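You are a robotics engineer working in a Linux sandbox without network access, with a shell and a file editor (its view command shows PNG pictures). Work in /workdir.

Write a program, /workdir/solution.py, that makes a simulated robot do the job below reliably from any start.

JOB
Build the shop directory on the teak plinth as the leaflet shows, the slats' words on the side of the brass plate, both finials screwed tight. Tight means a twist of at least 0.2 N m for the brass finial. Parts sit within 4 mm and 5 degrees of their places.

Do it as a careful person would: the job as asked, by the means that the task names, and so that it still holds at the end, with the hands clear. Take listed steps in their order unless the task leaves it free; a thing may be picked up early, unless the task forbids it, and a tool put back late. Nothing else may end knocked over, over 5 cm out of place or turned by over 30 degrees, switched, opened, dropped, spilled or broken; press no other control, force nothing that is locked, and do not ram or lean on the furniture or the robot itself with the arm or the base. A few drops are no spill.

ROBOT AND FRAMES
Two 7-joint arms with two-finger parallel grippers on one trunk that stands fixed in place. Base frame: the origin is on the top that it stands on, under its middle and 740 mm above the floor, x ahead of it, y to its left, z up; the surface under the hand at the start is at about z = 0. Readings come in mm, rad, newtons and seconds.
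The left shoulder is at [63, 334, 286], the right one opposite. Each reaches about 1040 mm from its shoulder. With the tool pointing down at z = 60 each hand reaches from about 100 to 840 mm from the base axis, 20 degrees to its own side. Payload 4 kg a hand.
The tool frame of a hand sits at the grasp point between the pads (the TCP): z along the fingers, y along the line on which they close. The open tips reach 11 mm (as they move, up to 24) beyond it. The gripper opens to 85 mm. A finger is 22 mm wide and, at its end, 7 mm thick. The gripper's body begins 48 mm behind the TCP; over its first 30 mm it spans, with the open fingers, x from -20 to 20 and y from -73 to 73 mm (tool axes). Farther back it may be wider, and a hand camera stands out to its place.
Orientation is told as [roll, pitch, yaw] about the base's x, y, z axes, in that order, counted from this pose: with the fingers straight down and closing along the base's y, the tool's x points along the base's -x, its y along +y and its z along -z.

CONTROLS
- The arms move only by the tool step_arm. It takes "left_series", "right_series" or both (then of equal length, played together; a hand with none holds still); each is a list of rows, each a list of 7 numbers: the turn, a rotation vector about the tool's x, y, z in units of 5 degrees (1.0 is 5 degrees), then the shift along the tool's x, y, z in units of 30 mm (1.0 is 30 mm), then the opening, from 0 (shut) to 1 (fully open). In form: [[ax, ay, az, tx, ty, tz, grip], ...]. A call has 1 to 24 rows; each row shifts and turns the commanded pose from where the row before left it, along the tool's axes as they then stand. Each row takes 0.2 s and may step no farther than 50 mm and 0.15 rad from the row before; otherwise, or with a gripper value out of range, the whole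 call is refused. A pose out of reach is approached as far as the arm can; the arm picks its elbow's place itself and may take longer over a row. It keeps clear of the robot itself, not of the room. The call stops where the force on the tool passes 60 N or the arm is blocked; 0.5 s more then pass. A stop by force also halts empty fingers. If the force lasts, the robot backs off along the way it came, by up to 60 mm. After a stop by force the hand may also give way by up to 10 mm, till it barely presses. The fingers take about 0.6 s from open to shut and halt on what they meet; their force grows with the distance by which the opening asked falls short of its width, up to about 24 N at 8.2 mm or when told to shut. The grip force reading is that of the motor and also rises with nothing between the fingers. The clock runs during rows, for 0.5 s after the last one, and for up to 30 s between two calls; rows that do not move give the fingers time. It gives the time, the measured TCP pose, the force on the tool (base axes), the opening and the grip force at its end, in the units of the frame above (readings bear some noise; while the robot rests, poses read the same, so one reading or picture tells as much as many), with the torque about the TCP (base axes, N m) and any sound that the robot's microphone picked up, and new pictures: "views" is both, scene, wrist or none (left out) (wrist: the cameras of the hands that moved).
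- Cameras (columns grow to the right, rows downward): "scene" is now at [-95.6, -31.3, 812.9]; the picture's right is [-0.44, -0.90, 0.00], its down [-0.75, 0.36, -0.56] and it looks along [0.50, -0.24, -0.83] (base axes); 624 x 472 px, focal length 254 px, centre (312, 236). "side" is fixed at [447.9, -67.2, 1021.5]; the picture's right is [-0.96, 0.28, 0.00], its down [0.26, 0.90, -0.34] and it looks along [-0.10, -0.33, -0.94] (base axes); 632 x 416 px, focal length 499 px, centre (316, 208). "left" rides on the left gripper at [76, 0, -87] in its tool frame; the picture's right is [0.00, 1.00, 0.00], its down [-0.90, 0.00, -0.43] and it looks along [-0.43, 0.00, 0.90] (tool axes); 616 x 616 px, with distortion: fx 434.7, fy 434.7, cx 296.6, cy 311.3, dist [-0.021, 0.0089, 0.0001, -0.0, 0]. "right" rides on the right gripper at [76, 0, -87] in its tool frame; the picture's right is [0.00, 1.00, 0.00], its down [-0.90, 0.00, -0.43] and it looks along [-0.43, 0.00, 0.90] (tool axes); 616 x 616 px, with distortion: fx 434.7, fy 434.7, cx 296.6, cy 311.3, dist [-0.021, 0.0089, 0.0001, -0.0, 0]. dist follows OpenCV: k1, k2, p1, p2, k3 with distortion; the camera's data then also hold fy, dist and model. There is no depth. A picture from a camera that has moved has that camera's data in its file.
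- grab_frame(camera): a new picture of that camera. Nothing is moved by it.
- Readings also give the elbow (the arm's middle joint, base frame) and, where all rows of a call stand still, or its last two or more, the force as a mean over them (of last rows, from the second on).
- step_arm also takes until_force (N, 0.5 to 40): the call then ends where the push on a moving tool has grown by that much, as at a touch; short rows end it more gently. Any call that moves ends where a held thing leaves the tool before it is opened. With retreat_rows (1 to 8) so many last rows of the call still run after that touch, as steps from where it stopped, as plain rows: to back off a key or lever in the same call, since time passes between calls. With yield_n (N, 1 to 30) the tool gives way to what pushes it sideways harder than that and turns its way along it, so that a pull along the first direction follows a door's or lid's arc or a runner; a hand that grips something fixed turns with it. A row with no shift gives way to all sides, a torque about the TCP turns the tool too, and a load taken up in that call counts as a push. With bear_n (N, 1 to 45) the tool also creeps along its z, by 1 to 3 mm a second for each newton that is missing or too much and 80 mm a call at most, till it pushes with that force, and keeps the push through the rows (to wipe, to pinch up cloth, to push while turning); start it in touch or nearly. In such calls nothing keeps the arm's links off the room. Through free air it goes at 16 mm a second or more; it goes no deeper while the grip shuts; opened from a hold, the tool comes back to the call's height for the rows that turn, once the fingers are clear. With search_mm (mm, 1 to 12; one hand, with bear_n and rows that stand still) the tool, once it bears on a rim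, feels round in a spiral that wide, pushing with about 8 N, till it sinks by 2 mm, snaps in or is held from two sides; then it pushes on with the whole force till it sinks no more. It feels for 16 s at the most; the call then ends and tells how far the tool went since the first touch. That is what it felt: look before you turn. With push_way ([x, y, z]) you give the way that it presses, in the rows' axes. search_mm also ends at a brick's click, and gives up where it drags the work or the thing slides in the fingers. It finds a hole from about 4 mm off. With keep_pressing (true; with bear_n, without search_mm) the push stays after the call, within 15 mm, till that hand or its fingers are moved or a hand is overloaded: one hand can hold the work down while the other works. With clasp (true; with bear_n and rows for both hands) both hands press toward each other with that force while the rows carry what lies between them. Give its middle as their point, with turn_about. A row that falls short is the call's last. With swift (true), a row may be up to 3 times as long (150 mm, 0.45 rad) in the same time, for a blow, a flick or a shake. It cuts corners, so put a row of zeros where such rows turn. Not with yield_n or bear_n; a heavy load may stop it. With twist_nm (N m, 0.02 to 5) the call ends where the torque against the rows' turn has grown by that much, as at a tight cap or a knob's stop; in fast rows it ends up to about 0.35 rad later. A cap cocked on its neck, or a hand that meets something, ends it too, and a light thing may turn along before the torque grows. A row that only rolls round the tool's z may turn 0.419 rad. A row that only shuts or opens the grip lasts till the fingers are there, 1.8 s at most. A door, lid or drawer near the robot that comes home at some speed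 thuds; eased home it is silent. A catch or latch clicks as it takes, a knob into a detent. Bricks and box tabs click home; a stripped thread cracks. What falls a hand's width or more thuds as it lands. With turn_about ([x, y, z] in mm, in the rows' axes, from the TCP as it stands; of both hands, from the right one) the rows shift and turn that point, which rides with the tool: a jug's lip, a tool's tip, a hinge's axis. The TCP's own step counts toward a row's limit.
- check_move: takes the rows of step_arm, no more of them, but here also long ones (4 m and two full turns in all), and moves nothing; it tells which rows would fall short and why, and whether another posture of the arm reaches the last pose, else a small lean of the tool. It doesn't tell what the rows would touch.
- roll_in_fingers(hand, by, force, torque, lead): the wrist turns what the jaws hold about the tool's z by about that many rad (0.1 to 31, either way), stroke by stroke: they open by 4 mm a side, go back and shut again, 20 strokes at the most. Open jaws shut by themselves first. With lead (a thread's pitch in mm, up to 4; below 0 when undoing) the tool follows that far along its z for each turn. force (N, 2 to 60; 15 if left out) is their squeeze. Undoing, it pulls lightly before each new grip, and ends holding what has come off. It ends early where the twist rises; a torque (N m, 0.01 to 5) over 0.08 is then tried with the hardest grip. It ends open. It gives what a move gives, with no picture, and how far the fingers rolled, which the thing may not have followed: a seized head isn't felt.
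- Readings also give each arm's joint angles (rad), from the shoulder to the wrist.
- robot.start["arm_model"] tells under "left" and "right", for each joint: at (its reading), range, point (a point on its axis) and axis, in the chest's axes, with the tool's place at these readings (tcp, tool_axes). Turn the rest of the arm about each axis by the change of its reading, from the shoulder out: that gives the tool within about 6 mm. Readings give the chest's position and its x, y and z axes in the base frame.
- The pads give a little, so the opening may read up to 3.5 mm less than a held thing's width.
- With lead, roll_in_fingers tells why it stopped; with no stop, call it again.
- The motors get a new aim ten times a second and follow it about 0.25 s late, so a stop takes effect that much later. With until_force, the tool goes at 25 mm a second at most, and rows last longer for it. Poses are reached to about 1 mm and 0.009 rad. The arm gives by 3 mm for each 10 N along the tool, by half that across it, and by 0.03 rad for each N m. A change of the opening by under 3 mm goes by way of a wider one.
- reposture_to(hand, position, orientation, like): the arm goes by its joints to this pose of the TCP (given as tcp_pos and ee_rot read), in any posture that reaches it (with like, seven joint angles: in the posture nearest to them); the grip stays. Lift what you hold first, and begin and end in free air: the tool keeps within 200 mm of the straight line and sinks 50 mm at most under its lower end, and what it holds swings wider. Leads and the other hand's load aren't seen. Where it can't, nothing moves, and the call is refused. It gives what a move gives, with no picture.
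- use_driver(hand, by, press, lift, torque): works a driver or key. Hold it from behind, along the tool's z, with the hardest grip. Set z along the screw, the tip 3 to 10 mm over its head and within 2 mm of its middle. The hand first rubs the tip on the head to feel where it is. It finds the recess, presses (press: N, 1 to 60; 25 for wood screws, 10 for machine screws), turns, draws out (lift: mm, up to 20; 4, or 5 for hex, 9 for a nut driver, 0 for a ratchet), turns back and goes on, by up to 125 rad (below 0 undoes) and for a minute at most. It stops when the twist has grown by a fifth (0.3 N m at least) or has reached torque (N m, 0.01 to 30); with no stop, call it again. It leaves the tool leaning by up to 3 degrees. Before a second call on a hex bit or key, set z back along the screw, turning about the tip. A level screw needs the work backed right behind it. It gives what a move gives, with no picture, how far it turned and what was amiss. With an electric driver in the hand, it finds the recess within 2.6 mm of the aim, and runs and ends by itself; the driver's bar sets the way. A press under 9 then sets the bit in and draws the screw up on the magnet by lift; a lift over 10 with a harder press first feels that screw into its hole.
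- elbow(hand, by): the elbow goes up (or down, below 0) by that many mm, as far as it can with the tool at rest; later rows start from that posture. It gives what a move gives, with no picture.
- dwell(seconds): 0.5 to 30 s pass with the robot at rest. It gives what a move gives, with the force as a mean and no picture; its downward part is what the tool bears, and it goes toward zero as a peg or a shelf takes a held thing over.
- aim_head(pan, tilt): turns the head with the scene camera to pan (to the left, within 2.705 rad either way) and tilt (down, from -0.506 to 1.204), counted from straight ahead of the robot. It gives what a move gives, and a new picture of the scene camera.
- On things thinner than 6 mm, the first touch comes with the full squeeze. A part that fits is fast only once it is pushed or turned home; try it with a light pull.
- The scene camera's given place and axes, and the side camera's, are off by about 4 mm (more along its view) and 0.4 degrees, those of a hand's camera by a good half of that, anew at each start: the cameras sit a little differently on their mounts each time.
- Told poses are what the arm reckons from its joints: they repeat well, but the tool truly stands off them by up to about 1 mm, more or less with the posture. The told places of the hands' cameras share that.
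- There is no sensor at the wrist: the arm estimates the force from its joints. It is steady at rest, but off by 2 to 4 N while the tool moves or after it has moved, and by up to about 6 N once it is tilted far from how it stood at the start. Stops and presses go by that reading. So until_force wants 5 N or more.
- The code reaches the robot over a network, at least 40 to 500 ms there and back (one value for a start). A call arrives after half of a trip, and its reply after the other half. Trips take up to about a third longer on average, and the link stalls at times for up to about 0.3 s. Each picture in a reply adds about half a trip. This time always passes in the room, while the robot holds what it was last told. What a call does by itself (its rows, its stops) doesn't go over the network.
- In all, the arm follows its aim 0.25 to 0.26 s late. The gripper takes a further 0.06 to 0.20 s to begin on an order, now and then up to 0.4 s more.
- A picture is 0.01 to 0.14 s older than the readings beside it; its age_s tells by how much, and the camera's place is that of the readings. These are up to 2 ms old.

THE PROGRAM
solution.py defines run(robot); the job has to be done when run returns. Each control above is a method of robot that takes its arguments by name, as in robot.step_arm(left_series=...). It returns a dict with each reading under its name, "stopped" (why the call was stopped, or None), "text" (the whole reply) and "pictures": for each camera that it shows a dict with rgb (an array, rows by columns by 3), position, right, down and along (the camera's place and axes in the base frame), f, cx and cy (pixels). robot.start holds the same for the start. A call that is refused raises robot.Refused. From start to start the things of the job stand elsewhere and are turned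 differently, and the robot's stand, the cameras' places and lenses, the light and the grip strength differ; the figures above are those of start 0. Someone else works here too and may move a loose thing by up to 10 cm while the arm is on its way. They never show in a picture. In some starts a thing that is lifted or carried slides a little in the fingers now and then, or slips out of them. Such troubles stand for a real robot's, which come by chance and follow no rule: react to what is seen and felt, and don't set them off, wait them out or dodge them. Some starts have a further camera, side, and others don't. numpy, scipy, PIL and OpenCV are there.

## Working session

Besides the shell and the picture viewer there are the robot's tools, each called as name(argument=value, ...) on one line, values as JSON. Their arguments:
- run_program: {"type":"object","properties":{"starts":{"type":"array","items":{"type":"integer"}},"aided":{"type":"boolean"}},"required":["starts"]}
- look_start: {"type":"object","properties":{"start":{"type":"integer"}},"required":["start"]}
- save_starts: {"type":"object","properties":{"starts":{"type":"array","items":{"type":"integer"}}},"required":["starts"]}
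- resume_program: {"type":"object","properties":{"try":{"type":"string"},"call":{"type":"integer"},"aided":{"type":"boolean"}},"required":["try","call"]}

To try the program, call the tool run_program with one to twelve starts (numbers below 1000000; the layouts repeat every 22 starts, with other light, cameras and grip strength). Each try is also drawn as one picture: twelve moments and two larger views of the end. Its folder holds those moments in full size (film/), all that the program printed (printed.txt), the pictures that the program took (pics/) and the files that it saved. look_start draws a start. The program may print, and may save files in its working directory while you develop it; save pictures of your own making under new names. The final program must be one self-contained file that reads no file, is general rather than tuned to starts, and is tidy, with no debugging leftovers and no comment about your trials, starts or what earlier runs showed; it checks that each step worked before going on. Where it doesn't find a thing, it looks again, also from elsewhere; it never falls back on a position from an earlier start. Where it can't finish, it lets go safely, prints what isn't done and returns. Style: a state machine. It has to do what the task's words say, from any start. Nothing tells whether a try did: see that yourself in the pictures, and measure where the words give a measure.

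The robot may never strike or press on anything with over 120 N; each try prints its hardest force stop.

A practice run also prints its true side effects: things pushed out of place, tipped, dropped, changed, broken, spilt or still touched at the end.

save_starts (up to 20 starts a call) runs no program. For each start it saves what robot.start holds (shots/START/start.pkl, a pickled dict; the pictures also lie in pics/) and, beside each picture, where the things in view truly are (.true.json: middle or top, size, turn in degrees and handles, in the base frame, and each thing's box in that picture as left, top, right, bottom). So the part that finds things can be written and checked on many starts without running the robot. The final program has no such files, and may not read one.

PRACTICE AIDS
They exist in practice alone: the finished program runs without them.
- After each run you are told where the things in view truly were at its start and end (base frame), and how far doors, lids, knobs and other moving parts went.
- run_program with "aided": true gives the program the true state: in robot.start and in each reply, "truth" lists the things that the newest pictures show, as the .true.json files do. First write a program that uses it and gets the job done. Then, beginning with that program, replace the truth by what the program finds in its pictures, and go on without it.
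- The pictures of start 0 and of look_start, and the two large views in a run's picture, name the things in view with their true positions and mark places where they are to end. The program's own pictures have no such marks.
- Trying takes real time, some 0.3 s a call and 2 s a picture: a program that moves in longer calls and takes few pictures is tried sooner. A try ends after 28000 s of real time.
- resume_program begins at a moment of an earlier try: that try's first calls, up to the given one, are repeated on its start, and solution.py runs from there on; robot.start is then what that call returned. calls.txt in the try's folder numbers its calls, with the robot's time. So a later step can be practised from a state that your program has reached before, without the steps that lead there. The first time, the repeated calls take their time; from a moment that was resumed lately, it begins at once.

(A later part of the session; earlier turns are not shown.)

```bash
cd /workdir; cat src/d_find.py src/f_room.py src/c_hand.py
```

```text
# ---------------------------------------------------------------- finding things by their colour


def level_grid(centre, radius, cell, z):
    steps = np.arange(-round(radius / cell), round(radius / cell) + 1) * cell
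    return np.stack(np.meshgrid(centre[0] + steps, centre[1] + steps, [z]), -1)[:, :, 0]


def plan_view(views, colour, grid):
    """A colour's mean over the views at each point of the grid."""
    total, count = np.zeros((2, *grid.shape[:-1]), np.float32)
    for view in views:
        value, shown = view.read(colour, grid)
        total += value * shown
        count += shown
    return total / np.maximum(count, 1)


def find_patches(views, colour, length, width, z, centre, radius, allowed, count=3):
    """The places and headings on a level where a rectangle of that colour stands out best."""
    cell, border = (5.0, 15.0) if width > 50 else (2.5, 10.0)
    grid = level_grid(centre, radius + length / 2 + border, cell, z)
    image = plan_view(views, colour, grid)
    size, middle = image.shape, (len(image) - 1) / 2
    along, across, strip = (2 * round(side / cell / 2 - 0.4) + 1 for side in (length, width, border))
    best, headings = np.full(size, -1, np.float32), np.zeros(size)
    for yaw in np.arange(0, math.pi, min(0.5, 1.1 * min(width, 25) / length)) if length > width else (0, 0.5, 1):
        spin = cv2.getRotationMatrix2D((middle, middle), math.degrees(yaw), 1)
        level = cv2.warpAffine(image, spin, size)
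        sides, ends = cv2.blur(level, (along, strip)), cv2.blur(level, (strip, across))
        score = cv2.blur(level, (along, across)) - 0.4 * sum(
            np.roll(sides, s * ((across + strip) // 2 + 2), 0) + np.roll(ends, s * ((along + strip) // 2 + 2), 1)
            for s in (-1, 1))
        score = cv2.warpAffine(score, spin, size, flags=cv2.WARP_INVERSE_MAP)
        headings[score > best] = yaw
        best = np.maximum(best, score)
    best[~allowed(grid) | (np.linalg.norm((grid - centre)[..., :2], axis=2) > radius)] = -1
    patches = []
    for _ in range(count):
        row, column = np.unravel_index(best.argmax(), size)
        if best[row, column] > 0.12:
            patches.append((grid[row, column], headings[row, column]))
        cv2.circle(best, (int(column), int(row)), round(max(0.2 * length, 20) / cell), -1, -1)
    return patches


def cover(view, thing, pose, rim_width=0):
    """The pixels that a thing would cover, as masks of those sure and those allowed to show its colour.

    With rim_width the second mask is a rim around the thing. Also returns the masks' window in the picture.
    """
    sure, whole = ([np.clip(view.project(points), -2000, 2000) for points in bodies]
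                   for bodies in (thing.lit(pose), thing.bodies(pose)))
    pixels = np.vstack(whole)
    low = np.clip(pixels.min(0) - 2 * rim_width - 1, 0, view.free.shape[::-1]).astype(int)
    high = np.clip(pixels.max(0) + 2 * rim_width + 2, 0, view.free.shape[::-1]).astype(int)
    window = np.s_[low[1]:high[1], low[0]:high[0]]
    masks = np.zeros((2, *view.free[window].shape), np.uint8)
    if masks.size:
        for mask, outlines in zip(masks, (sure, whole)):
            for outline in outlines:
                cv2.fillConvexPoly(mask, cv2.convexHull(np.round((outline - low) * 16).astype(np.int32)), 1, shift=4)
        if rim_width:
            inner = cv2.dilate(masks[1], np.ones((3, 3), np.uint8), iterations=rim_width)
            masks[1] = cv2.dilate(inner, np.ones((3, 3), np.uint8), iterations=rim_width) - inner
    return masks * view.free[window], window


def evidence(views, thing, pose):
    """Pixels of the right colour that the thing would cover, less those that should have it and do not."""
    total = 0.0
    for view in views:
        (sure, allowed), window = cover(view, thing, pose)
        colour = view.maps[thing.colour][window]
        total += float((sure * (0.7 * colour - 0.4) + 0.3 * allowed * colour).sum())
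    return total


def likeness(views, thing, pose):
    """The share of the thing that shows its colour, less the share of its surroundings that does."""
    coloured, area = np.zeros(2), np.full(2, 30.0)
    for view in views:
        masks, window = cover(view, thing, pose, 4)
        coloured += (masks * view.maps[thing.colour][window]).sum((1, 2))
        area += masks.sum((1, 2))
    return float(coloured / area @ [1, -1])


def climb(merit, pose, moves, rounds=7):
    """Shifts and turns a pose, by shrinking moves in the room's axes, to where its merit is highest."""
    best, chance = merit(pose), np.random.default_rng(0)
    for scale in np.geomspace(1, 0.06, rounds):
        mixed = np.linalg.qr(chance.normal(size=(len(moves),) * 2))[0] @ moves
        for move in np.vstack([moves, mixed]) * scale:
            for sign in (1, -1):
                start = best
                for _ in range(6):
                    trial = pose.turned(sign * move[3:], pose.p).shifted(sign * move[:3])
                    score = merit(trial)
                    if score <= best:
                        break
                    pose, best = trial, score
                if best > start:
                    break
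    return pose


def candidates(views, thing, centre, radius, room, rests=None):
    """The poses in which the thing might be resting, the likeliest first."""
    relief, found = room.relief(without=[thing]), []
    for attitude, floor in rests or thing.rests:
        length, width, lift = thing.patch(attitude)
        z = floor + thing.half_height(attitude) + lift
        allowed = functools.partial(room.could_rest, relief, floor=floor)
        for place, yaw in find_patches(views, thing.colour, length, width, z, centre, radius, allowed):
            pose = thing.resting(place, yaw, attitude, floor)
            pose = climb(functools.partial(evidence, views, thing), pose, thing.moves(pose), 3)
            if not room.taken(thing, pose):
                found.append((likeness(views, thing, pose), pose))
    return [pose for score, pose in sorted(found, key=lambda entry: -entry[0]) if score > 0.12]


# ---------------------------------------------------------------- the map of the table

MAP_CORNER, MAP_SIZE = vec(-450, -1150), vec(1500, 1700)
COARSE, FINE = 10.0, 2.5
UNSEEN, WALL, LEAFLET_SLOPE = 290.0, 2000.0, 2.75
FEET = [vec(0, 0, 0), vec(60, 330, 0), vec(60, -330, 0)]


def cells(points, cell):
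    """The row and the column of the map's cell under each point."""
    index = np.clip(((points[..., :2] - MAP_CORNER) / cell).astype(int), 0, (MAP_SIZE / cell - 1).astype(int))
    return index[..., 1], index[..., 0]


def footprint(points, cell):
    """Which cells of the map lie under the convex hull of the points."""
    mask = np.zeros((MAP_SIZE / cell).astype(int)[::-1], np.uint8)
    return cv2.fillConvexPoly(mask, cv2.convexHull(np.stack(cells(points, cell)[::-1], 1).astype(np.int32)), 1) > 0


def grown(image, margin, cell):
    side = 2 * round(margin / cell) + 1
    return cv2.dilate(image.astype(np.float32), cv2.getStructuringElement(cv2.MORPH_ELLIPSE, (side, side)))


def largest_patch(mask, joined):
    """The part of a mask that lies in one patch of the joined mask and is the largest of these."""
    _, labels = cv2.connectedComponents(joined.astype(np.uint8))
    return mask & (labels == np.bincount(labels[mask], minlength=1).argmax())


class Relief:
    """The height of what stands at each place."""

    def __init__(self, heights):
        self.layers = {0: heights}

    def at(self, points, margin=0):
        if margin not in self.layers:
            self.layers[margin] = grown(self.layers[0], margin, FINE)
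        return self.layers[margin][cells(points, FINE)]

    def gap(self, points, margin):
        """How far the points stay above all that is within a margin of them."""
        return float((points[:, 2] - self.at(points, margin)).min())

    def hand_gap(self, tool, opening):
        """The same for a hand at work, whose fingers may come closer to things than the rest of it."""
        points = hand_points(round(opening))
        fingers, points = points[:, 2] > -30, tool @ points
        return min(self.gap(points[fingers], 2.5), self.gap(points[~fingers], 12.5) - 5)

    def in_sight(self, point, eye):
        return self.gap(point + np.linspace(0.15, 1, 40)[:, None] * (eye - point), 5) > 0


class Room:
    """The known things, and a bound on the height of all else, from wherever the bare table showed."""

    def __init__(self, things):
        self.things = things
        xs, ys = (np.arange(COARSE / 2, size, COARSE) + corner for size, corner in zip(MAP_SIZE, MAP_CORNER))
        self.grid = np.stack(np.meshgrid(xs, ys, [0]), -1)[:, :, 0]
        self.bound = np.full(self.grid.shape[:2], UNSEEN, np.float32)
        self.leaflet = np.zeros_like(self.bound)
        self.feet = np.min([np.linalg.norm(self.grid - foot, axis=2) for foot in FEET], 0) < 75
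        self.claims = {}
        self.table = self.air = np.ones_like(self.feet)

    def absorb(self, view):
        bare = (cv2.blur(view.maps["bare"] * view.free, (7, 7)) > 0.75).astype(np.float32)
        for z in np.arange(0, UNSEEN, 12):
            seen = view.sample(bare, view.project(self.grid + UP * z)) > 0.5
            self.bound[seen] = np.minimum(self.bound[seen], z)

    def outline_table(self):
        """Takes the table to end where its bare top does, and a wall to rise there, except by the right arm."""
        bare = cv2.morphologyEx((self.bound == 0).astype(np.uint8), cv2.MORPH_OPEN, np.ones((3, 3), np.uint8))
        top = np.vstack([self.grid[largest_patch(bare > 0, grown(bare, 30, COARSE))], FEET])
        self.table = footprint(top, COARSE)
        self.air = footprint(np.vstack([top, FEET[1] + circle(80, 0), FEET[2] + circle(490, 0, count=24)]), COARSE)

    def unexplained(self):
        """The bound on the height of what stands on the table besides the known things and the robot."""
        return self.bound * (self.table & ~np.any([grown(self.feet, 60, COARSE) > 0, *self.claims.values()], 0))

    def outline_leaflet(self):
        """The leaflet is the broadest unknown thing. It keeps its shape of a tent, though low views see under it."""
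        heights = self.unexplained()
        core = grown(heights == 0, 50, COARSE) == 0
        under = (grown(largest_patch(core, core), 80, COARSE) > 0) & (heights > 0)
        if under.any():
            across = self.grid[under] @ np.linalg.eigh(np.cov(self.grid[under].T))[1][:, 1]
            tent = LEAFLET_SLOPE * np.minimum(across - across.min(), across.max() - across)
            self.leaflet[under] = np.maximum(self.leaflet[under], np.minimum(heights[under], tent))

    def explain(self, thing):
        """Lets the thing's own shape stand for whatever hid the table around it."""
        self.claims[thing.name] = grown(footprint(thing.pose @ thing.bulk, COARSE), 30, COARSE) > 0

    def vacate(self, thing):
        """Notes that the thing has been taken from its place."""
        self.bound[self.claims.pop(thing.name, [])] = 0

    def relief(self, without=()):
        coarse = np.where(self.air, np.maximum(self.unexplained(), self.leaflet), WALL).astype(np.float32)
        heights = cv2.resize(coarse, None, fx=COARSE / FINE, fy=COARSE / FINE, interpolation=cv2.INTER_NEAREST)
        for thing in self.things:
            if thing.pose is not None and thing not in without:
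                points = thing.pose @ thing.bulk
                under = footprint(points, FINE)
                heights[under] = np.maximum(heights[under], points[:, 2].max())
        return Relief(heights)

    def could_rest(self, relief, places, floor):
        """Where a thing could have its middle when its underside is at that height."""
        open_top = self.table & ~self.feet & (grown(self.bound == 0, 70, COARSE) > 0)
        return open_top[cells(places, COARSE)] & (relief.at(places, 5) >= floor - 3)

    def taken(self, thing, pose):
        """Whether another thing of the same colour is known to be there."""
        return any(other is not thing and other.pose is not None and other.colour == thing.colour
                   and other.contains(pose.p) for other in self.things)

    def open_spots(self, relief):
        """Places on the free table, each with its distance from the nearest thing or edge."""
        free = self.table & ~self.feet & (relief.at(self.grid, 5) == 0)
        space = cv2.distanceTransform(free.astype(np.uint8), cv2.DIST_L2, 5)[::3, ::3] * COARSE
        return list(zip(self.grid[::3, ::3][space >= 30], space[space >= 30]))

# ---------------------------------------------------------------- the gripper as its camera sees it

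FULL_OPENING = 85.2


def box(xs, ys, zs):
    return np.array(list(itertools.product(xs, ys, zs)), float)


def tip_reach(opening):
    """How far the fingertips stand beyond the TCP."""
    return float(np.interp(opening, [0, 22, 45, 65, FULL_OPENING], [24, 23.8, 21.8, 17.8, 10.6]))


def finger_hulls(opening):
    """Convex bodies, in the tool frame, that cover the gripper with a small margin."""
    tip, gap = tip_reach(opening), opening / 2
    hulls = [box([-22, 22], [-40, 40], [-48, -80])]
    for side in (-1, 1):
        hulls.append(box([-12, 12], [side * (gap - 0.8), side * (gap + 8)], [tip + 0.5, tip - 40]))
        hulls.append(box([-9, 9], [side * (gap + 6), side * (gap + 15)], [tip - 4, tip - 45]))
        hulls.append(np.vstack([box([-20, 20], [side * (gap + 1), side * (gap + 30)], [tip - 38]),
                                box([-20, 20], [side * 3, side * 75], [-75])]))
    return hulls


def pad_edges():
    """The edges of the fully open pads, in the tool frame."""
    segments = []
    for side in (-1, 1):
        face, rubber, back = (side * (FULL_OPENING / 2 + depth) for depth in (0, 1.37, 6.48))
        segments += [((7, face, 10.64), (-7, face, 10.64)),
                     ((-11, face, 4), (-11, face, -19)),
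                     ((11, back, 3), (11, back, -25)),
                     ((11, rubber, 6), (11, rubber, -25)),
                     ((8.43, rubber, 10.64), (8.43, back - side * 0.5, 10.64)),
                     ((11, rubber + side * 0.6, -26.9), (11, back - side * 0.5, -26.9))]
    return Edges(segments, 4)


def find_mount(picture):
    """The camera's true place on its hand, from a picture of the open pads, or None."""
    view, pads = View(picture, CAMERA_MOUNT), pad_edges()
    shifts = itertools.product(np.arange(-7.5, 8, 1.5), np.arange(-6, 6.5, 1.0), np.arange(-10, 11, 2.0))
    guesses = sorted((view.tool.nudged(vec(*shift, 0, 0, 0)) for shift in shifts),
                     key=lambda tool: -edge_score([view], pads, tool, 1.5))
    fits = [fit_edges([view], pads, tool, [3, 3, 3, 0.004, 0.004, 0.004], (5, 3, 2, 2, 2))
            for tool in guesses[:8]]
    tool, share = max(fits, key=lambda fit: fit[1])
    return tool.inverse() @ view.camera if share > 0.85 else None


def find_table_hue(pictures, mount):
    """The hue of the table in front of the trunk, as this camera renders it."""
    spots = box(np.arange(120, 450, 6), np.arange(-480, 0, 6), [0])
    hues = []
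    for picture in pictures:
        view = View(picture, mount, FULL_OPENING)
        pixels = view.project(spots)
        hues.append(view.sample(hue_and_level(view.rgb)[0], pixels)[view.sample(view.free, pixels) > 0.99])
    return commonest_hue(np.concatenate(hues), TABLE_HUE, 0.6)


@functools.lru_cache(maxsize=None)
def hand_points(opening):
    """Points on the hand and wrist, in the tool frame, for judging clearances."""
    tip, gap = tip_reach(opening), opening / 2
    points = []
    for side in (-1, 1):
        points += [box([-9, 0, 9], [side * gap, side * (gap + 7)], [tip]),
                   box([-11, 0, 11], [side * gap, side * (gap + 7)], [tip - 5, tip - 14]),
                   box([-11, 11], [side * gap, side * (gap + 15)], [tip - 24, tip - 36]),
                   box([-20, 0, 20], [side * (gap + 10), side * (gap + 28)], [tip - 48]),
                   box([-20, 0, 20], [side * 12, side * 38, side * max(63, gap + 31)], [-48, -75])]
    points += [box([-51, -35], [-20, 0, 20], [-82, -118]),
               box([62, 80, 98], [-22, 0, 22], [-82, -113]),
               box([87], [-45, 0, 45], [-135, -162])]
    points += [[vec(0, 0, -height) + 46 * direction(k * math.pi / 4) for k in range(8)]
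               for height in range(115, 370, 50)]
    return np.vstack(points)
```

```bash
cd /workdir; ls runs/032_start70013 | head -20; cat runs/032_start70013/printed.txt; sed -n 150,215p runs/032_start70013/calls.txt | cut -c1-200
```

```text
calls.txt
film
film.png
pics
printed.txt
solution.py
Trouble: the first post slid in the fingers.
The first post is in place.
Trouble: the second post slipped out of the fingers.
Trouble: no hand can get at the second post.
Trouble: no hand can get at the second post.
Trouble: no hand can get at the second post.
Trouble: no hand can get at the second post.
Trouble: no hand can get at the second post.
The second post is in place.
The blue slat is in place.
The yellow slat is in place.
The green slat is in place.
Trouble: the white slat slipped out of the fingers.
Trouble: no hand can get at the white slat.
Trouble: no hand can get at the white slat.
Trouble: no hand can get at the white slat.
Trouble: no hand can get at the white slat.
Trouble: no hand can get at the white slat.
Trouble: no hand can get at the white slat.
Trouble: no hand can get at the white slat.
Trouble: no hand can get at the white slat.
Not done: white slat, red slat, black slat, top rail, first finial, second finial.
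150 289.0 s step_arm
151 291.2 s reposture_to
152 291.7 s check_move
153 294.1 s step_arm
154 294.6 s grab_frame
155 295.5 s check_move
156 296.0 s check_move
157 301.8 s step_arm
158 302.3 s check_move
159 304.7 s step_arm
160 306.7 s reposture_to
161 307.2 s grab_frame
162 308.2 s check_move
163 313.8 s step_arm
164 315.9 s reposture_to
165 316.4 s grab_frame
166 317.4 s check_move
167 322.3 s step_arm
168 322.8 s grab_frame
169 325.9 s check_move
170 331.6 s step_arm
171 332.2 s grab_frame
172 334.4 s check_move
173 337.8 s step_arm
174 339.8 s reposture_to
175 340.3 s grab_frame
176 342.6 s step_arm
177 344.0 s step_arm
178 345.4 s step_arm
179 345.9 s check_move
180 349.5 s step_arm
181 353.1 s reposture_to
182 353.6 s grab_frame
183 357.5 s reposture_to
184 359.1 s step_arm
185 359.6 s check_move
186 364.9 s step_arm
187 366.6 s elbow
188 369.2 s reposture_to
189 369.8 s grab_frame
190 370.6 s check_move
191 373.4 s step_arm
192 373.9 s grab_frame
193 374.7 s check_move
194 377.6 s step_arm
195 379.7 s elbow
196 380.2 s grab_frame
197 381.0 s check_move
198 383.8 s step_arm
199 386.1 s reposture_to
200 386.5 s grab_frame
201 387.3 s check_move
202 390.1 s step_arm
203 390.6 s grab_frame
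204 391.4 s check_move
205 395.0 s step_arm
206 399.7 s check_move
207 403.1 s step_arm
208 403.6 s grab_frame
209 404.6 s check_move
210 405.0 s check_move
211 410.9 s step_arm
212 411.3 s check_move
213 413.7 s step_arm
214 416.3 s reposture_to
215 416.8 s grab_frame
```

```bash
cd /workdir; cat src/g_arm.py
```

```text
# ---------------------------------------------------------------- the arms

UPPER_ARM, FOREARM, TOOL_LENGTH, REACH = 420.8, 314.4, 309.5, 731.0
CRUISE_GAP, LINK_RADIUS = 28.0, 48.0
HOP_LIFTS = (0, 20, 45, 80, 125, 180, 250, 330)
AHEAD = {"left": -1.0, "right": -0.5}
TRUNK = np.vstack([np.linspace(FEET[0], (-140, 0, 760), 26),
                   *(np.linspace(foot, foot + UP * 300, 11) for foot in FEET[1:])])


class Trouble(Exception):
    """A step did not go as it should."""


def waypoints(poses, stride, twist):
    """The poses of the rows that lead through the given ones, easing in and out and slowing at corners."""
    marks, knots = [0.0], [poses[0]]
    for before, here, after in zip(poses, poses[1:], [*poses[2:], poses[-1]]):
        come, go = here.p - before.p, after.p - here.p
        corner = angle_between(come, go) if min(norm(come), norm(go)) > 0.5 else 0.0
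        marks.append(marks[-1] + max(norm(come) / stride, before.angle_to(here) / twist) + 1e-6)
        marks.append(marks[-1] + corner * (corner > 0.5) + 1e-6)
        knots += [here, here]
    count = math.ceil(marks[-1])
    speeds = np.ones(count) if count < 3 else vec(0.33, 0.67, *np.ones(count - 2), 0.67, 0.33)
    places = np.interp(np.cumsum(speeds) / speeds.sum() * marks[-1], marks, range(len(marks)))
    return [knots[int(place)].toward(knots[math.ceil(place)], place % 1) for place in places]


class Arm:
    """One arm: where it is, where it was last told to be (aim), and what it holds."""

    def __init__(self, robot, side):
        self.robot, self.side = robot, side
        self.shoulder = np.array(robot.start["arm_model"][side]["point"][1]) + robot.start["chest position"]
        self.signs = vec(-1, 1, 1, 1, 1, 1, 1) * np.resize([1 if side == "left" else -1, 1], 7)
        self.neighbours = TRUNK
        self.mount = self.table_hue = None
        self.grip = 1.0
        self.load = self.held = self.held_opening = None
        self.read(robot.start)
        self.aim = self.pose

    def read(self, reply):
        def value(name):
            return np.array(reply[f"{self.side}_{name}"], float)

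        self.pose = Pose(value("tcp_pos"), Rotation.from_euler("xyz", value("ee_rot")).as_matrix() @ TOOL_DOWN)
        self.opening, self.joints, self.elbow = float(value("grip_width")), value("joint angles"), value("elbow")
        if self.load:
            self.load.pose = self.pose @ self.held
            if self.opening < 0.4 * self.held_opening or "left the tool" in (reply["stopped"] or ""):
                lost, self.load, self.aim = self.load, None, self.pose
                lost.pose = Pose(at_height(lost.pose.p, 15), lost.pose.R)
                raise Trouble(f"the {lost.name} slipped out of the fingers")
        return reply["stopped"]

    # Its shape

    def wrist(self, pose):
        return pose.backed(TOOL_LENGTH).p

    def high_elbow(self, pose):
        """Where the elbow is at a pose when it stands straight over the line from shoulder to wrist."""
        line = self.wrist(pose) - self.shoulder
        along = min(UPPER_ARM, (line @ line + UPPER_ARM ** 2 - FOREARM ** 2) / (2 * norm(line)))
        over = unit(UP * (line @ line) - line * line[2])
        return self.shoulder + along * unit(line) + math.sqrt(UPPER_ARM ** 2 - along ** 2) * over

    def forearm(self, pose):
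        return np.linspace(self.high_elbow(pose), self.wrist(pose), 9)

    def bearing(self, pose):
        return AHEAD[self.side] + wrap(heading(self.wrist(pose) - self.shoulder) - AHEAD[self.side])

    def roll(self, pose):
        """The wrist's roll at a pose: 0 with the camera turned away from the shoulder."""
        return wrap(heading(pose.R[:, 1]) + math.pi / 2 - self.bearing(pose))

    def reaches(self, pose, spare=0.0):
        """Whether the joints allow a pose with the elbow up; spare (0 to 1) asks for some room to spare."""
        line = self.wrist(pose) - self.shoulder
        return (250 + 15 * spare < norm(line) < REACH - 20 * spare and norm(line[:2]) > 90
                and angle_between(self.wrist(pose) - self.high_elbow(pose), pose.R[:, 2]) < 2.0
                and abs(self.roll(pose)) < 2.85 - 0.25 * spare)

    def reined(self, pose):
        """A pose drawn in toward the shoulder where it is a little out of reach."""
        line = self.wrist(pose) - self.shoulder
        return pose.shifted(-np.clip(1.2 * (norm(line) - REACH + 1), 0, 12) * unit(at_height(line, 0)))

    def leeway(self, pose):
        """How far the hand and the forearm stay from the rest of the robot."""
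        return min(cdist(pose @ hand_points(85), self.neighbours).min(),
                   cdist(self.forearm(pose), self.neighbours).min() - LINK_RADIUS) - LINK_RADIUS

    def posture(self, pose, near=None):
        """The joint angles for a pose with the elbow high, and the wrist least twisted or nearest to other angles."""
        elbow, bearing = self.high_elbow(pose), self.bearing(pose)
        upper, lower = (math.atan2(link @ direction(bearing), link[2])
                        for link in (elbow - self.shoulder, self.wrist(pose) - elbow))
        forearm = turn(UP * bearing) @ turn([0, lower, 0])
        a, b, c = Rotation.from_matrix(forearm.T @ pose.R @ HALF_TURN).as_euler("ZYZ")
        return min((wrap(self.signs * [bearing, upper, 0, lower - upper, *wrist])
                    for wrist in ((a, b, c), (a + math.pi, -b, c + math.pi))),
                   key=lambda q: abs(q[4]) + 2 * (abs(q[6]) > 2.95) if near is None else norm(q - near))

    def pose_at(self, joints):
        """The tool's pose at given joint angles."""
        pose = Pose(self.shoulder)
        for index, (angle, link) in enumerate(zip(self.signs * joints, (0, 0, UPPER_ARM, 0, FOREARM, 0, TOOL_LENGTH))):
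            pose = pose @ Pose(UP * link, turn(angle * (np.eye(3)[1] if index % 2 else UP)))
        return pose @ Pose(R=HALF_TURN)

    def plain(self, pose):
        """Whether the wrist is bent well forward at a pose, so that straight moves near it cannot flip it."""
        twist, bend = self.posture(pose)[4:6]
        return bend * math.cos(twist) > 0.2 and abs(twist) < 1.0

    def reposture(self, pose, like):
        """Goes to a pose by the joints. Returns whether the robot saw a way."""
        try:
            stopped = self.read(self.robot.reposture_to(
                hand=self.side, position=pose.p.tolist(), like=like.tolist(),
                orientation=Rotation.from_matrix(pose.R @ TOOL_DOWN).as_euler("xyz").tolist()))
        except self.robot.Refused:
            return False
        self.aim = self.pose if stopped else pose
        if stopped:
            raise Trouble(f"the {self.side} arm did not get where it should ({stopped})")
        return True

    def straighten(self, clear):
        """Brings the elbow back over the arm, from where it wanders; with the hand clear, the shoulder's twist too."""
        if norm(self.elbow - self.high_elbow(self.pose)) > 75:
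            with contextlib.suppress(self.robot.Refused):
                self.read(self.robot.elbow(hand=self.side, by=400))
        drift = self.posture(self.pose, self.joints) - self.joints
        if clear and 0.25 < abs(drift[2]) < 1.3:
            self.reposture(self.aim, self.joints + drift * min(1, 0.6 / abs(drift).max()))

    # Its ways

    def swing(self, start, goal, count, bulge=0.0, rise=0.0):
        """Poses on a way round the shoulder, with the hand turning the way that its last joint allows."""
        sweep = self.bearing(goal) - self.bearing(start)
        yaw = sweep + self.roll(goal) - self.roll(start)
        rest = rotvec_of(turn(-UP * yaw) @ goal.R @ start.R.T)
        first, last = (norm((self.wrist(pose) - self.shoulder)[:2]) for pose in (start, goal))
        poses = []
        for t in np.linspace(0, 1, count):
            arch = math.sin(math.pi * t)
            wrist = ((1 - t) * first + t * last + arch * bulge) * direction(self.bearing(start) + t * sweep)
            tool = Pose(self.shoulder + wrist, turn(UP * yaw * t) @ turn(t * rest) @ start.R).backed(-TOOL_LENGTH)
            poses.append(Pose(at_height(tool.p, (1 - t) * start.p[2] + t * goal.p[2] + arch * rise), tool.R))
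        return poses

    def outline(self):
        """Points on the hand and on its load, in the tool's frame; the load also as it would hang after a slip."""
        load = [self.held.shifted(UP * sag) @ self.load.bulk for sag in (0, self.load.sag)] if self.load else []
        return np.vstack([hand_points(round(self.opening)), *load])

    def routes(self, goal, relief):
        """Ways to the goal that rise once, just enough to clear all things; the least cramped come first."""
        points, routes = self.outline(), []
        for bulge, rise in ((0, 0), (70, 0), (0, 90), (70, 90), (-70, 0)):
            poses = self.swing(self.aim, goal, 41, bulge, rise)
            lifts = maximum_filter1d([max(0.0, CRUISE_GAP - relief.gap(pose @ points, 17.5)) for pose in poses], 3)
            needs = lifts + [pose.p[2] for pose in poses]
            levels = np.minimum(np.maximum.accumulate(needs), np.maximum.accumulate(needs[::-1])[::-1])
            poses = [self.reined(Pose(at_height(pose.p, z), pose.R)) for pose, z in zip(poses, levels)]
            if levels.max() < 600:
                cramped = sum(not self.reaches(pose) or self.leeway(pose) < 30 for pose in poses[2::4])
                routes.append((cramped, [*poses, goal]))
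        return [route for _, route in sorted(routes, key=lambda entry: entry[0])]

    def hop_ends(self, goal, relief):
        """The lowest poses over the hand and over the goal between which the joints can turn evenly, or None."""
        points, here = self.outline(), self.posture(self.aim, self.joints)

        def clear(pose):
            return relief.gap(pose @ points, 25) > CRUISE_GAP and self.leeway(pose) > min(15, self.leeway(self.aim))

        starts, ends = ([pose for pose in (base.shifted(UP * lift) for lift in HOP_LIFTS)
                         if clear(pose) and (pose.p[2] == base.p[2] or self.reaches(pose))]
                        for base in (self.aim, goal))
        for start, end in sorted(itertools.product(starts, ends), key=lambda pair: pair[0].p[2] + pair[1].p[2]):
            way = np.linspace(self.joints + self.posture(start, here) - here, self.posture(end), 30)
            if all(clear(self.pose_at(joints)) for joints in way[1:-1]):
                return start, end
        return None

    def rows(self, poses):
        steps = [a.inverse() @ b for a, b in zip([self.aim, *poses], poses)]
        return [np.round([*rotvec_of(step.R) / math.radians(5), *step.p / 30, self.grip], 6).tolist() for step in steps]

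    def allows(self, poses):
        """Whether the arm can go through the poses, by its own judgement."""
        try:
            reply = self.robot.check_move(**{f"{self.side}_series": self.rows(poses)})
        except self.robot.Refused:
            return False
        return "would fall short" not in reply["text"]

    def allows_tour(self, *stations):
        """The same for swings from station to station, each a list of poses that it goes straight through."""
        poses = [self.aim]
        for station in stations:
            poses += self.swing(poses[-1], station[0], 5)[1:] + station[1:]
        return self.allows(poses[1:])

    # Its moves

    def follow(self, poses, settle=0, **options):
        """Goes through the poses, rests for settle rows, and returns why it was stopped, or None."""
        rows = self.rows(poses) + [[0.0] * 6 + [self.grip]] * settle
        for first in range(0, len(rows), 24):
            stopped = self.read(self.robot.step_arm(**{f"{self.side}_series": rows[first:first + 24]}, **options))
            if stopped:
                self.aim = self.pose
                return stopped
        self.aim = poses[-1] if poses else self.aim
        return None

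    def push(self, goal, force=None, stride=4.0):
        """A slow straight move that may end in touch with something. Returns how far it fell short along the way."""
        start = self.aim
        self.follow(waypoints([start, goal], stride, 0.03), 1, **({"until_force": force} if force else {}))
        return float((goal.p - self.pose.p) @ unit(goal.p - start.p))

    def glide(self, poses, **options):
        """Goes through the poses in free air and checks that it got there."""
        stopped = self.follow(poses, 1, **options)
        miss = self.aim.inverse() @ self.pose
        self.aim = self.aim.toward(self.pose, 1.0 if norm(miss.p) > 1.5 else 0.3)
        if stopped or norm(miss.p) > 12 or miss.angle_to(Pose()) > 0.1:
            raise Trouble(f"the {self.side} arm did not get where it should ({stopped or 'it fell short'})")

    def move(self, *poses, stride=25.0, **options):
        self.glide(waypoints([self.aim, *poses], stride, 0.12), **options)

    def cruise(self, route):
        """Follows a route, a call at a time, for as long as the arm allows it. Returns whether it got to the end."""
        poses = waypoints([self.aim, *route], 30 if self.load else 40, 0.12)
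        legs = [poses[first:first + 23] for first in range(0, len(poses), 23)]
        if len(legs) > 1 and not self.allows([*route[:-1:4], route[-1]]):
            return False
        for leg in legs:
            if not self.allows(leg):
                return False
            self.glide(leg)
        return True

    def hop(self, goal, relief):
        """Goes up, across by the joints and down to the goal, ending in the plain posture. Returns whether it could.

        Unlike straight moves, this neither swings the elbow out nor flips the shoulder or the wrist.
        """
        for _ in range(6):
            start, end = self.hop_ends(goal, relief) or (None, None)
            if start is None:
                return False
            if start.p[2] > self.aim.p[2]:
                self.move(start)
                continue
            target = self.posture(end)
            stages = np.linspace(self.joints, target, 2 + int(abs(target - self.joints)[:6].max() / 1.2))[1:-1]
            if not (all(self.reposture(self.pose_at(joints), joints) for joints in stages)
                    and self.reposture(end, target)):
                return False
            if end.p[2] > goal.p[2]:
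                self.move(goal)
            return True
        return False

    def steer(self, goal, point):
        """A move that is corrected until a point in the tool's frame stands over where it should."""
        self.move(goal, stride=8)
        for _ in range(2):
            miss = at_height(goal @ point - self.pose @ point, 0)
            if norm(miss) > 0.3:
                self.move(self.aim.shifted(miss))

    def roll_to(self, goal):
        """Turns the hand on the spot, the way that its last joint allows."""
        angles = np.linspace(self.roll(self.aim) - self.roll(goal), 0, 15)
        self.glide([goal.turned(UP * angle, goal.p) for angle in angles])

    def rise_to(self, z, stride=8.0):
        self.move(Pose(at_height(self.aim.p, z), self.aim.R), stride=stride)

    # Its hand and its camera

    def set_opening(self, width):
        grip = float(np.clip(width / FULL_OPENING, 0, 1))
        if grip != self.grip or abs(width - self.opening) > 3:
            self.grip = grip
            self.follow([], 1)

    def close_on(self, part, grasp):
        """Shuts the fingers and checks that they hold something as wide as the part."""
        self.set_opening(0)
        if not max(1.5, part.width(grasp) - 4.5) < self.opening < part.width(grasp) + 3:
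            self.set_opening(self.opening + 14)
            raise Trouble(f"the fingers did not get hold of the {part.name}")
        off = (part.pose @ grasp).inverse() @ self.pose.p
        self.load, self.held, self.held_opening = part, (grasp @ Pose(off * [1, 0, 1])).inverse(), self.opening

    def let_go(self, spare=14.0):
        self.load = None
        self.set_opening(self.opening + spare)

    def roll_screw(self, by, torque, lead):
        """Screws on what is between the fingers, and leaves them open. Returns why it ended early, or None."""
        stopped = self.read(self.robot.roll_in_fingers(hand=self.side, by=by, force=15, torque=torque, lead=lead))
        self.aim, self.grip = self.pose, self.opening / FULL_OPENING
        return stopped

    def carrying(self, pose):
        """The tool's pose that brings the load to a pose."""
        return pose @ self.held.inverse()

    def picture(self):
        return self.robot.grab_frame(camera=self.side)["pictures"][self.side]

    def calibrate(self, pictures):
        """Learns the camera's place and colours from pictures taken over the table with the hand open."""
        self.mount = next(filter(None, map(find_mount, pictures)), None)
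        if self.mount is None:
            raise Trouble(f"the {self.side} camera does not show its fingers clearly")
        self.table_hue = find_table_hue(pictures, self.mount)

    def look(self, picture=None):
        return View(picture or self.picture(), self.mount, self.opening, self.table_hue)
```

```bash
cd /workdir; cat dbg.py mkres.py build.sh dev.py ed.py lg.sh
```

```text
# ======== development harness (not part of the final program)
import pickle,time,traceback,builtins as _b
np.set_printoptions(precision=1,suppress=True,linewidth=200)
_log=open('log.txt','w')
def log(*a): _b.print(*a,file=_log,flush=True)
def print(*a):
    log('##',SPY.n,*a)
    if not str(a[0]).startswith('The ') or 'built' in str(a[0]): _b.print(SPY.n,*a)
def show(P): return 'None' if P is None else '%s y%.1f t%.1f %s'%(P.p,math.degrees(P.yaw),math.degrees(P.tilt),''.join('%s%s'%('+' if v>0 else '-',c) for v,c in zip(P.top,'xyz') if v))
class Spy:
    def __init__(s,robot):
        s.r=robot;s.start=robot.start;s.Refused=robot.Refused;s.n=0;s.T=[];s.last=robot.start;s.pics=0
    def __getattr__(s,k):
        f=getattr(s.r,k)
        def g(**a):
            s.n+=1
            try: r=f(**a)
            except s.Refused as e: log('   REFUSED',s.n,k,str(e)[:300]);raise
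            if k=='check_move':
                if 'would fall short' in r['text']: log('   no',s.n,r['text'][:170])
                return r
            s.last=r if "time_s" in r else s.last
            if k=='grab_frame': s.T=r.get('truth') or []
            else:
                for line in r['text'].split('\n'):
                    if not line.startswith(('time_s','left_','right_','left joints','right joints','chest','head','stopped in row','stops so far','hardest')): log('   TEXT',s.n,line[:160])
                for arm in JOB.arms:
                    if arm.side+'_series' in a or a.get('hand')==arm.side:
                        e=np.array(r[arm.side+'_elbow']);P=Pose(r[arm.side+'_tcp_pos'],Rotation.from_euler('xyz',r[arm.side+'_ee_rot']).as_matrix()@TOOL_DOWN)
                        w=unit(arm.wrist(P)-arm.shoulder);n=unit(np.cross(UP,w));d=e-arm.shoulder
                        log('   el',s.n,k[:4],arm.side,'tcp',np.round(P.p),'roll%.0f'%math.degrees(arm.roll(P)),'elbow',np.round(e),'swivel %.0f'%math.degrees(math.atan2(d@n,d@np.cross(w,n))),np.round(np.degrees(r[arm.side+'_joint angles'])))
                if r['stopped']: log('   STOP',s.n,r['stopped'][:90])
            return r
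        return g
SAVED=[]
def keep(v,**k):
    SAVED.append(dict(jpg=cv2.imencode('.png',v.rgb.astype(np.uint8))[1],cam=(v.camera.p,v.camera.R),tool=(v.tool.p,v.tool.R),focal=v.focal,centre=v.centre,dist=v.dist,table_hue=v.table_hue,n=SPY.n,truth=SPY.T,**k));v.id=len(SAVED)-1
    with open('views.pkl','ab') as f: pickle.dump(SAVED[-1],f)
    SAVED[-1]=None
def trace(cls,name,before=None,after=None):
    f=getattr(cls,name)
    def g(self,*a,**k):
        if before: before(self,*a,**k)
        r=f(self,*a,**k)
        if after: after(r,self,*a,**k)
        return r
    setattr(cls,name,g)
PP=lambda P:None if P is None else (P.p,P.R)
def _look(v,arm,*a):
    keep(v,side=arm.side,opening=arm.opening,load=arm.load and arm.load.name,held=PP(arm.held),state=JOB.state,part=JOB.part and JOB.part.name,things={t.name:PP(t.pose) for t in JOB.room.things})
    log('   view',v.id,'call',SPY.n,arm.side,arm.pose.p,'lean%.0f roll%.0f'%(math.degrees(arm.pose.lean),math.degrees(arm.roll(arm.pose))))
trace(Arm,'look',after=_look)
def snapshot(job):
    d=dict(things={t.name:(PP(t.pose),getattr(t,'fitted',0),getattr(t,'read',0),getattr(t,'handled',0),getattr(t,'tight',0)) for t in job.room.things},room={k:getattr(job.room,k) for k in('bound','claims','table','air','leaflet')},
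      arms={a.side:dict(mount=PP(a.mount),hue=a.table_hue,grip=a.grip,load=a.load and a.load.name,held=PP(a.held),ho=a.held_opening,aim=PP(a.aim),shoulder=a.shoulder) for a in job.arms},part=job.part and job.part.name,n=SPY.n,state=job.state)
    d['room']['bound']=d['room']['bound'].astype(np.uint16)
    import zlib
    with open('snaps.pkl','ab') as f: pickle.dump(zlib.compress(pickle.dumps(d)),f)
for _s in State:
    if _s.name!='DONE':
        def _st(job,n=_s.name):
            if SPY.last['time_s']>TIME_CAP and n!='LEAVE': raise RuntimeError('time cap')
            job.state=n;log('== %s call %d t=%.0f cpu=%.0f %s'%(n,SPY.n,SPY.last['time_s'],time.process_time(),job.part.name if job.part else ''))
            if n in('LOCATE','RECOVER','FIND_PLINTH','REGRASP','PLAN'): snapshot(job)
        trace(Job,'on_'+_s.name.lower(),_st)
def _truth(P,th):
    p=P@(UP*11.5) if isinstance(th,Post) else P.p
    t=min([t for t in SPY.T if th.name.split()[-1] in t['name'] and 'holder' not in t['name']],key=lambda t:norm(np.array(t['centre'])-p),default=None)
    return '' if t is None else 'TRUE d%s y%.0f t%s'%(p-t['centre'],t['yaw'],t.get('tilt'))
trace(Workplace,'best_fit',after=lambda r,s,views,t,g:log('  fit',t.name,show(r[1]),'m%.2f'%r[0],'from',show(g),_truth(r[1],t)))
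trace(Workplace,'take_stock',after=lambda r,s,**k:[log('  stock',t.name,show(t.pose)) for t in s.room.things])
trace(Workplace,'survey',lambda s:log('  SURVEY'))
trace(Workplace,'pick',lambda s,a,p,g:log('  pick',a.side,p.name,'grasp',g.p,'lean%.0f'%math.degrees((p.pose@g).lean)),lambda r,s,a,p,g:log('  picked',SPY.n,a.opening))
trace(Job,'check_lift',lambda s,p:setattr(s,'_h',s.right.held),lambda r,s,p:log('   lift slide',s.right.held.p-s._h.p))
trace(Job,'plate_share',after=lambda r,s,v,side:log('   plate',side,'%.2f'%r))
trace(Workplace,'put_down',lambda s,a,P:log('  put',a.side,show(P),'lean%.0f'%math.degrees(a.carrying(P).lean)))
trace(Arm,'push',after=lambda r,a,g,**k:log('   push',SPY.n,a.pose.p,'short %.1f'%r,'F',np.array(SPY.last[a.side+'_contact_force']),_off(a)))
def _ml(s,v): s._h=s.right.held
trace(Job,'measure_load',_ml,lambda r,s,v:log('   load share %.2f'%r,'d',(s._h.inverse()@s.right.held).p,np.degrees(rotvec_of(s._h.R.T@s.right.held.R))))
trace(Slat,'read_words',after=lambda r,s,v:log('   read',s.name,s.read,show(s.pose)))
trace(Arm,'roll_screw',after=lambda r,a,*k:log('   rolled',SPY.n,a.pose.p,a.opening,np.array(SPY.last['right_wrist_torque'])))
trace(Job,'measure_frame',after=lambda r,s,v,p,e:log('   frame d',s.plinth.pose.R.T@(r.p-s.plinth.pose.p)))
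trace(Job,'measure_socket',after=lambda r,s,v,p:log('   plinth',show(s.plinth.pose),'socket d',np.round((s.plinth.pose.inverse()@r).p,2)))
def _peck(s,touch,under,m,d): s._pk=(touch,s.right.held@(-UP*under));log('   peck touch',touch.p)
trace(Job,'peck',_peck,lambda r,s,*a:(log('   pecked',r),setattr(s,'_pk',None)))
def _off(a):
    if getattr(JOB,'_pk',None):
        t,p=JOB._pk;d=(a.pose@p-t@p);c=unit(at_height(t.R[:,0],0));return 'foot cam%.2f side%.2f dz%.1f'%(d@c,d@np.cross(UP,c),d[2])
    return ''
trace(Arm,'steer',after=lambda r,a,g,p:log('   steered',SPY.n,_off(a)))
trace(Stud,'find',after=lambda r,s,v,g:log('   stud',r and (g.inverse()@r).p))
trace(Workplace,'nudge',lambda s,p:log('  NUDGE?'),lambda r,s,p:log('  nudged',r,show(p.pose)))
trace(Arm,'hop',after=lambda r,a,g,rel:log('   hop',SPY.n,a.side,r,g.p,'lean%.0f'%math.degrees(g.lean)))
trace(Workplace,'draw_back',lambda s,a:log('  DRAW BACK',a.side))
trace(Workplace,'start_afresh',lambda s,a:log('  AFRESH',a.side))
def restore(job,d):
    P=lambda x:None if x is None else Pose(*x)
    by={t.name:t for t in job.room.things}
    for k,(p,f,r,*e) in d['things'].items(): by[k].pose,by[k].fitted,by[k].read,by[k].handled,by[k].tight=P(p),f,r,*(e or (1,0))
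    for k,v in d['room'].items(): setattr(job.room,k,v)
    job.room.bound=job.room.bound.astype(np.float32)
    if 'explained' in d['room']: job.room.claims={'old':d['room']['explained']}
    for a in job.arms:
        e=d['arms'][a.side];a.mount,a.table_hue,a.grip,a.load,a.held,a.held_opening,a.aim,a.shoulder=P(e['mount']),e['hue'],e['grip'],by.get(e['load']),P(e['held']),e['ho'],P(e['aim']),e['shoulder']
    job.part=by.get(d['part']);job.stock_taken=True;SPY.n=d['n']
RESUME=None
TIME_CAP=2600
def experiment(job): pass
def run(robot):
    global SPY,JOB
    if RESUME and 'arm_model' not in robot.start: robot.start.update({'arm_model':{s:{'point':[0,[0,0,0]]} for s in('left','right')}})
    SPY=Spy(robot);JOB=Job(SPY);JOB.state=''
    try:
        if RESUME and robot.start['time_s']>0:
            import zlib,base64
            d=pickle.loads(zlib.decompress(base64.b64decode(RESUME)));restore(JOB,d)
            JOB.on_take_stock=lambda:experiment(JOB) or State[d['state']]
        JOB.run()
    except Exception:
        log(traceback.format_exc());_b.print(traceback.format_exc()[-600:])
    log('END call',SPY.n,'t',SPY.last['time_s'],'cpu',time.process_time())
# usage: mkres.py RUN CALL -> resume.py holding the last snapshot at or before CALL
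from dev import *
import base64
d=[d for d in snaps(sys.argv[1]) if d['n']<=int(sys.argv[2])][-1]
open('resume.py','w').write('RESUME=%r\n'%base64.b64encode(zlib.compress(pickle.dumps(d))).decode());print(R(sys.argv[1]),'call',d['n'],d['state'],d['part'])
# usage: build.sh [extra files...]
cat src/*.py dbg.py "$@" > solution.py; python -m py_compile solution.py
import glob,pickle,re,zlib,sys,time
for f in sorted(glob.glob('src/*.py')): exec(compile((open('src/a_geom.py').read().split('# ---')[0] if 0 else '')+open(f).read(),f,'exec'))
from mont import mont
D=math.radians
np.set_printoptions(precision=2,suppress=True,linewidth=170)
def stream(f):
    with open(f,'rb') as h:
        while True:
            try: yield pickle.load(h)
            except EOFError: return
PO=lambda x:None if x is None else Pose(*x)
def mk(d):
    v=View.__new__(View);v.rgb=(cv2.imdecode(d['jpg'],1) if 'jpg' in d else d['rgb']).astype(np.float32);v.camera=Pose(*d['cam']);v.tool=Pose(*d['tool']);v.focal=d['focal'];v.centre=d['centre'];v.dist=d['dist']
    v.table_hue=d.get('table_hue',TABLE_HUE);v.tone=cv2.GaussianBlur(np.log(v.rgb+20),(0,0),0.6);v.free=np.ones(v.rgb.shape[:2],np.float32);v.x=d
    if 'free' in d: v.free=d['free'].astype(np.float32)
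    else:
        for c in finger_hulls(d['opening']): v.hide(v.tool@c)
    v.things={k:PO(p) for k,p in d.get('things',{}).items()}
    return v
def R(run): return sorted(glob.glob('runs/%s*'%run))[0]
class Views:
    def __init__(s,run): s.d=list(stream(R(run)+'/views.pkl'))
    def __getitem__(s,i): return [mk(s.d[k]) for k in i] if isinstance(i,(list,tuple,range)) else mk(s.d[i])
    def where(s,**k): return [i for i,d in enumerate(s.d) if all((b in (d[a] or '')) if isinstance(b,str) else d[a]==b for a,b in k.items())]
def snaps(run): return [pickle.loads(zlib.decompress(z)) for z in stream(R(run)+'/snaps.pkl')]
def bgr(v): return np.ascontiguousarray(v.rgb[...,::-1]).astype(np.uint8)
def draw(view,items,scale=1):
    im=bgr(view)
    if scale!=1: im=cv2.resize(im,None,fx=scale,fy=scale,interpolation=cv2.INTER_CUBIC)
    for E,P in items:
        pts=E.points[E.facing(P.inverse()@view.camera.p)][:,::2].reshape(-1,3) if isinstance(E,Edges) else E
        for uv in view.project(P@pts):
            x,y=np.round((uv+.5)*scale-.5).astype(int)
            if 0<=x<im.shape[1] and 0<=y<im.shape[0]: im[y,x]=(0,255,0)
    return im
def crop(v,items,p,half,scale):
    im=draw(v,items,scale);c=(np.clip(v.project(p),0,615)*scale).astype(int);h=int(half*scale)
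    im=cv2.copyMakeBorder(im,h,h,h,h,0);return im[c[1]:c[1]+2*h,c[0]:c[0]+2*h].copy()
class FakeRobot:
    Refused=Trouble
    start=pickle.load(open('shots/0/start.pkl','rb'))
def job_of(d):
    job=Job(FakeRobot());by={t.name:t for t in job.room.things}
    for k,(p,f,r,*e) in d['things'].items(): by[k].pose,by[k].fitted,by[k].read,by[k].handled,by[k].tight=PO(p),f,r,*(e or (1,0))
    for k,v in d['room'].items(): setattr(job.room,k,v)
    job.room.bound=job.room.bound.astype(np.float32)
    if 'explained' in d['room']: job.room.claims={'old':d['room']['explained']}
    for a in job.arms:
        e=d['arms'][a.side];a.mount,a.table_hue,a.grip,a.load,a.held,a.aim,a.shoulder=PO(e['mount']),e['hue'],e['grip'],by.get(e['load']),PO(e['held']),PO(e['aim']),e['shoulder'];a.pose=a.aim
    job.part=by.get(d['part']);job.by=by;return job
def show(P): return 'None' if P is None else '%s y%.1f t%.1f %s'%(np.round(P.p,1),math.degrees(P.yaw),math.degrees(P.tilt),''.join('%s%s'%('+' if v>0 else '-',c) for v,c in zip(P.top,'xyz') if v))
def mapimg(job):
    h=job.room.relief().layers[0];im=cv2.applyColorMap(np.clip(np.sqrt(h/300)*255,0,255).astype(np.uint8),cv2.COLORMAP_TURBO);im[h>1000]=90
    im[(cv2.resize(job.room.table.astype(np.uint8),None,fx=4,fy=4,interpolation=0)==0)&(h==0)]=200
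    return np.ascontiguousarray(im[::-1])
cols=dict(bare=(60,60,60),pine=(120,170,170),teak=(30,70,150),white=(255,255,255),black=(120,0,120),red=(0,0,255),yellow=(0,255,255),green=(0,255,0),blue=(255,0,0),brass=(0,160,255))
def paint(v):
    im=np.zeros(v.rgb.shape,np.float32)
    for k,c in cols.items():
        m=v.maps[k][...,None];im=im*(1-m)+m*np.array(c)
    return im.astype(np.uint8)
def sub(f,a,b,n=1):
    f='src/'+[x for x in __import__('os').listdir('src') if x.startswith(f)][0] if len(f)==1 else f
    s=open(f).read()
    assert s.count(a)>=1,(f,'missing',a[:60])
    assert n==0 or s.count(a)==n,(f,'count',s.count(a),a[:60])
    open(f,'w').write(s.replace(a,b))
def between(f,a,b,new):
    f='src/'+[x for x in __import__('os').listdir('src') if x.startswith(f)][0] if len(f)==1 else f
    s=open(f).read();assert s.count(a)==1,(f,s.count(a),a);i=s.index(a);j=s.index(b,i+1) if b else len(s)
    open(f,'w').write(s[:i]+new+s[j:])
# usage: lg.sh RUN FROM_CALL TO_CALL
python - "$@" <<'P'
import sys,re,glob
f=sorted(glob.glob('runs/%s*'%sys.argv[1]))[0];a,b=int(sys.argv[2]),int(sys.argv[3]);n=0;no=0
for l in open(f+'/log.txt'):
    m=re.match(r'== \w+ call (\d+)',l)
    if m: n=int(m.group(1))
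    if a<=n<b:
        if l.startswith('   no '):
            no+=1
            if no>1: continue
            l=re.sub(r'nothing was moved|would fall short','',l)
        else:
            if no>1: print('   (%d no)'%no)
            no=0
        if l.startswith('   el ') and len(sys.argv)<5: continue
        if l.startswith('   STOP') and 'changed by as much' in l or l.startswith('== CHOOSE'): continue
        print(l.rstrip()[:175])
P
```

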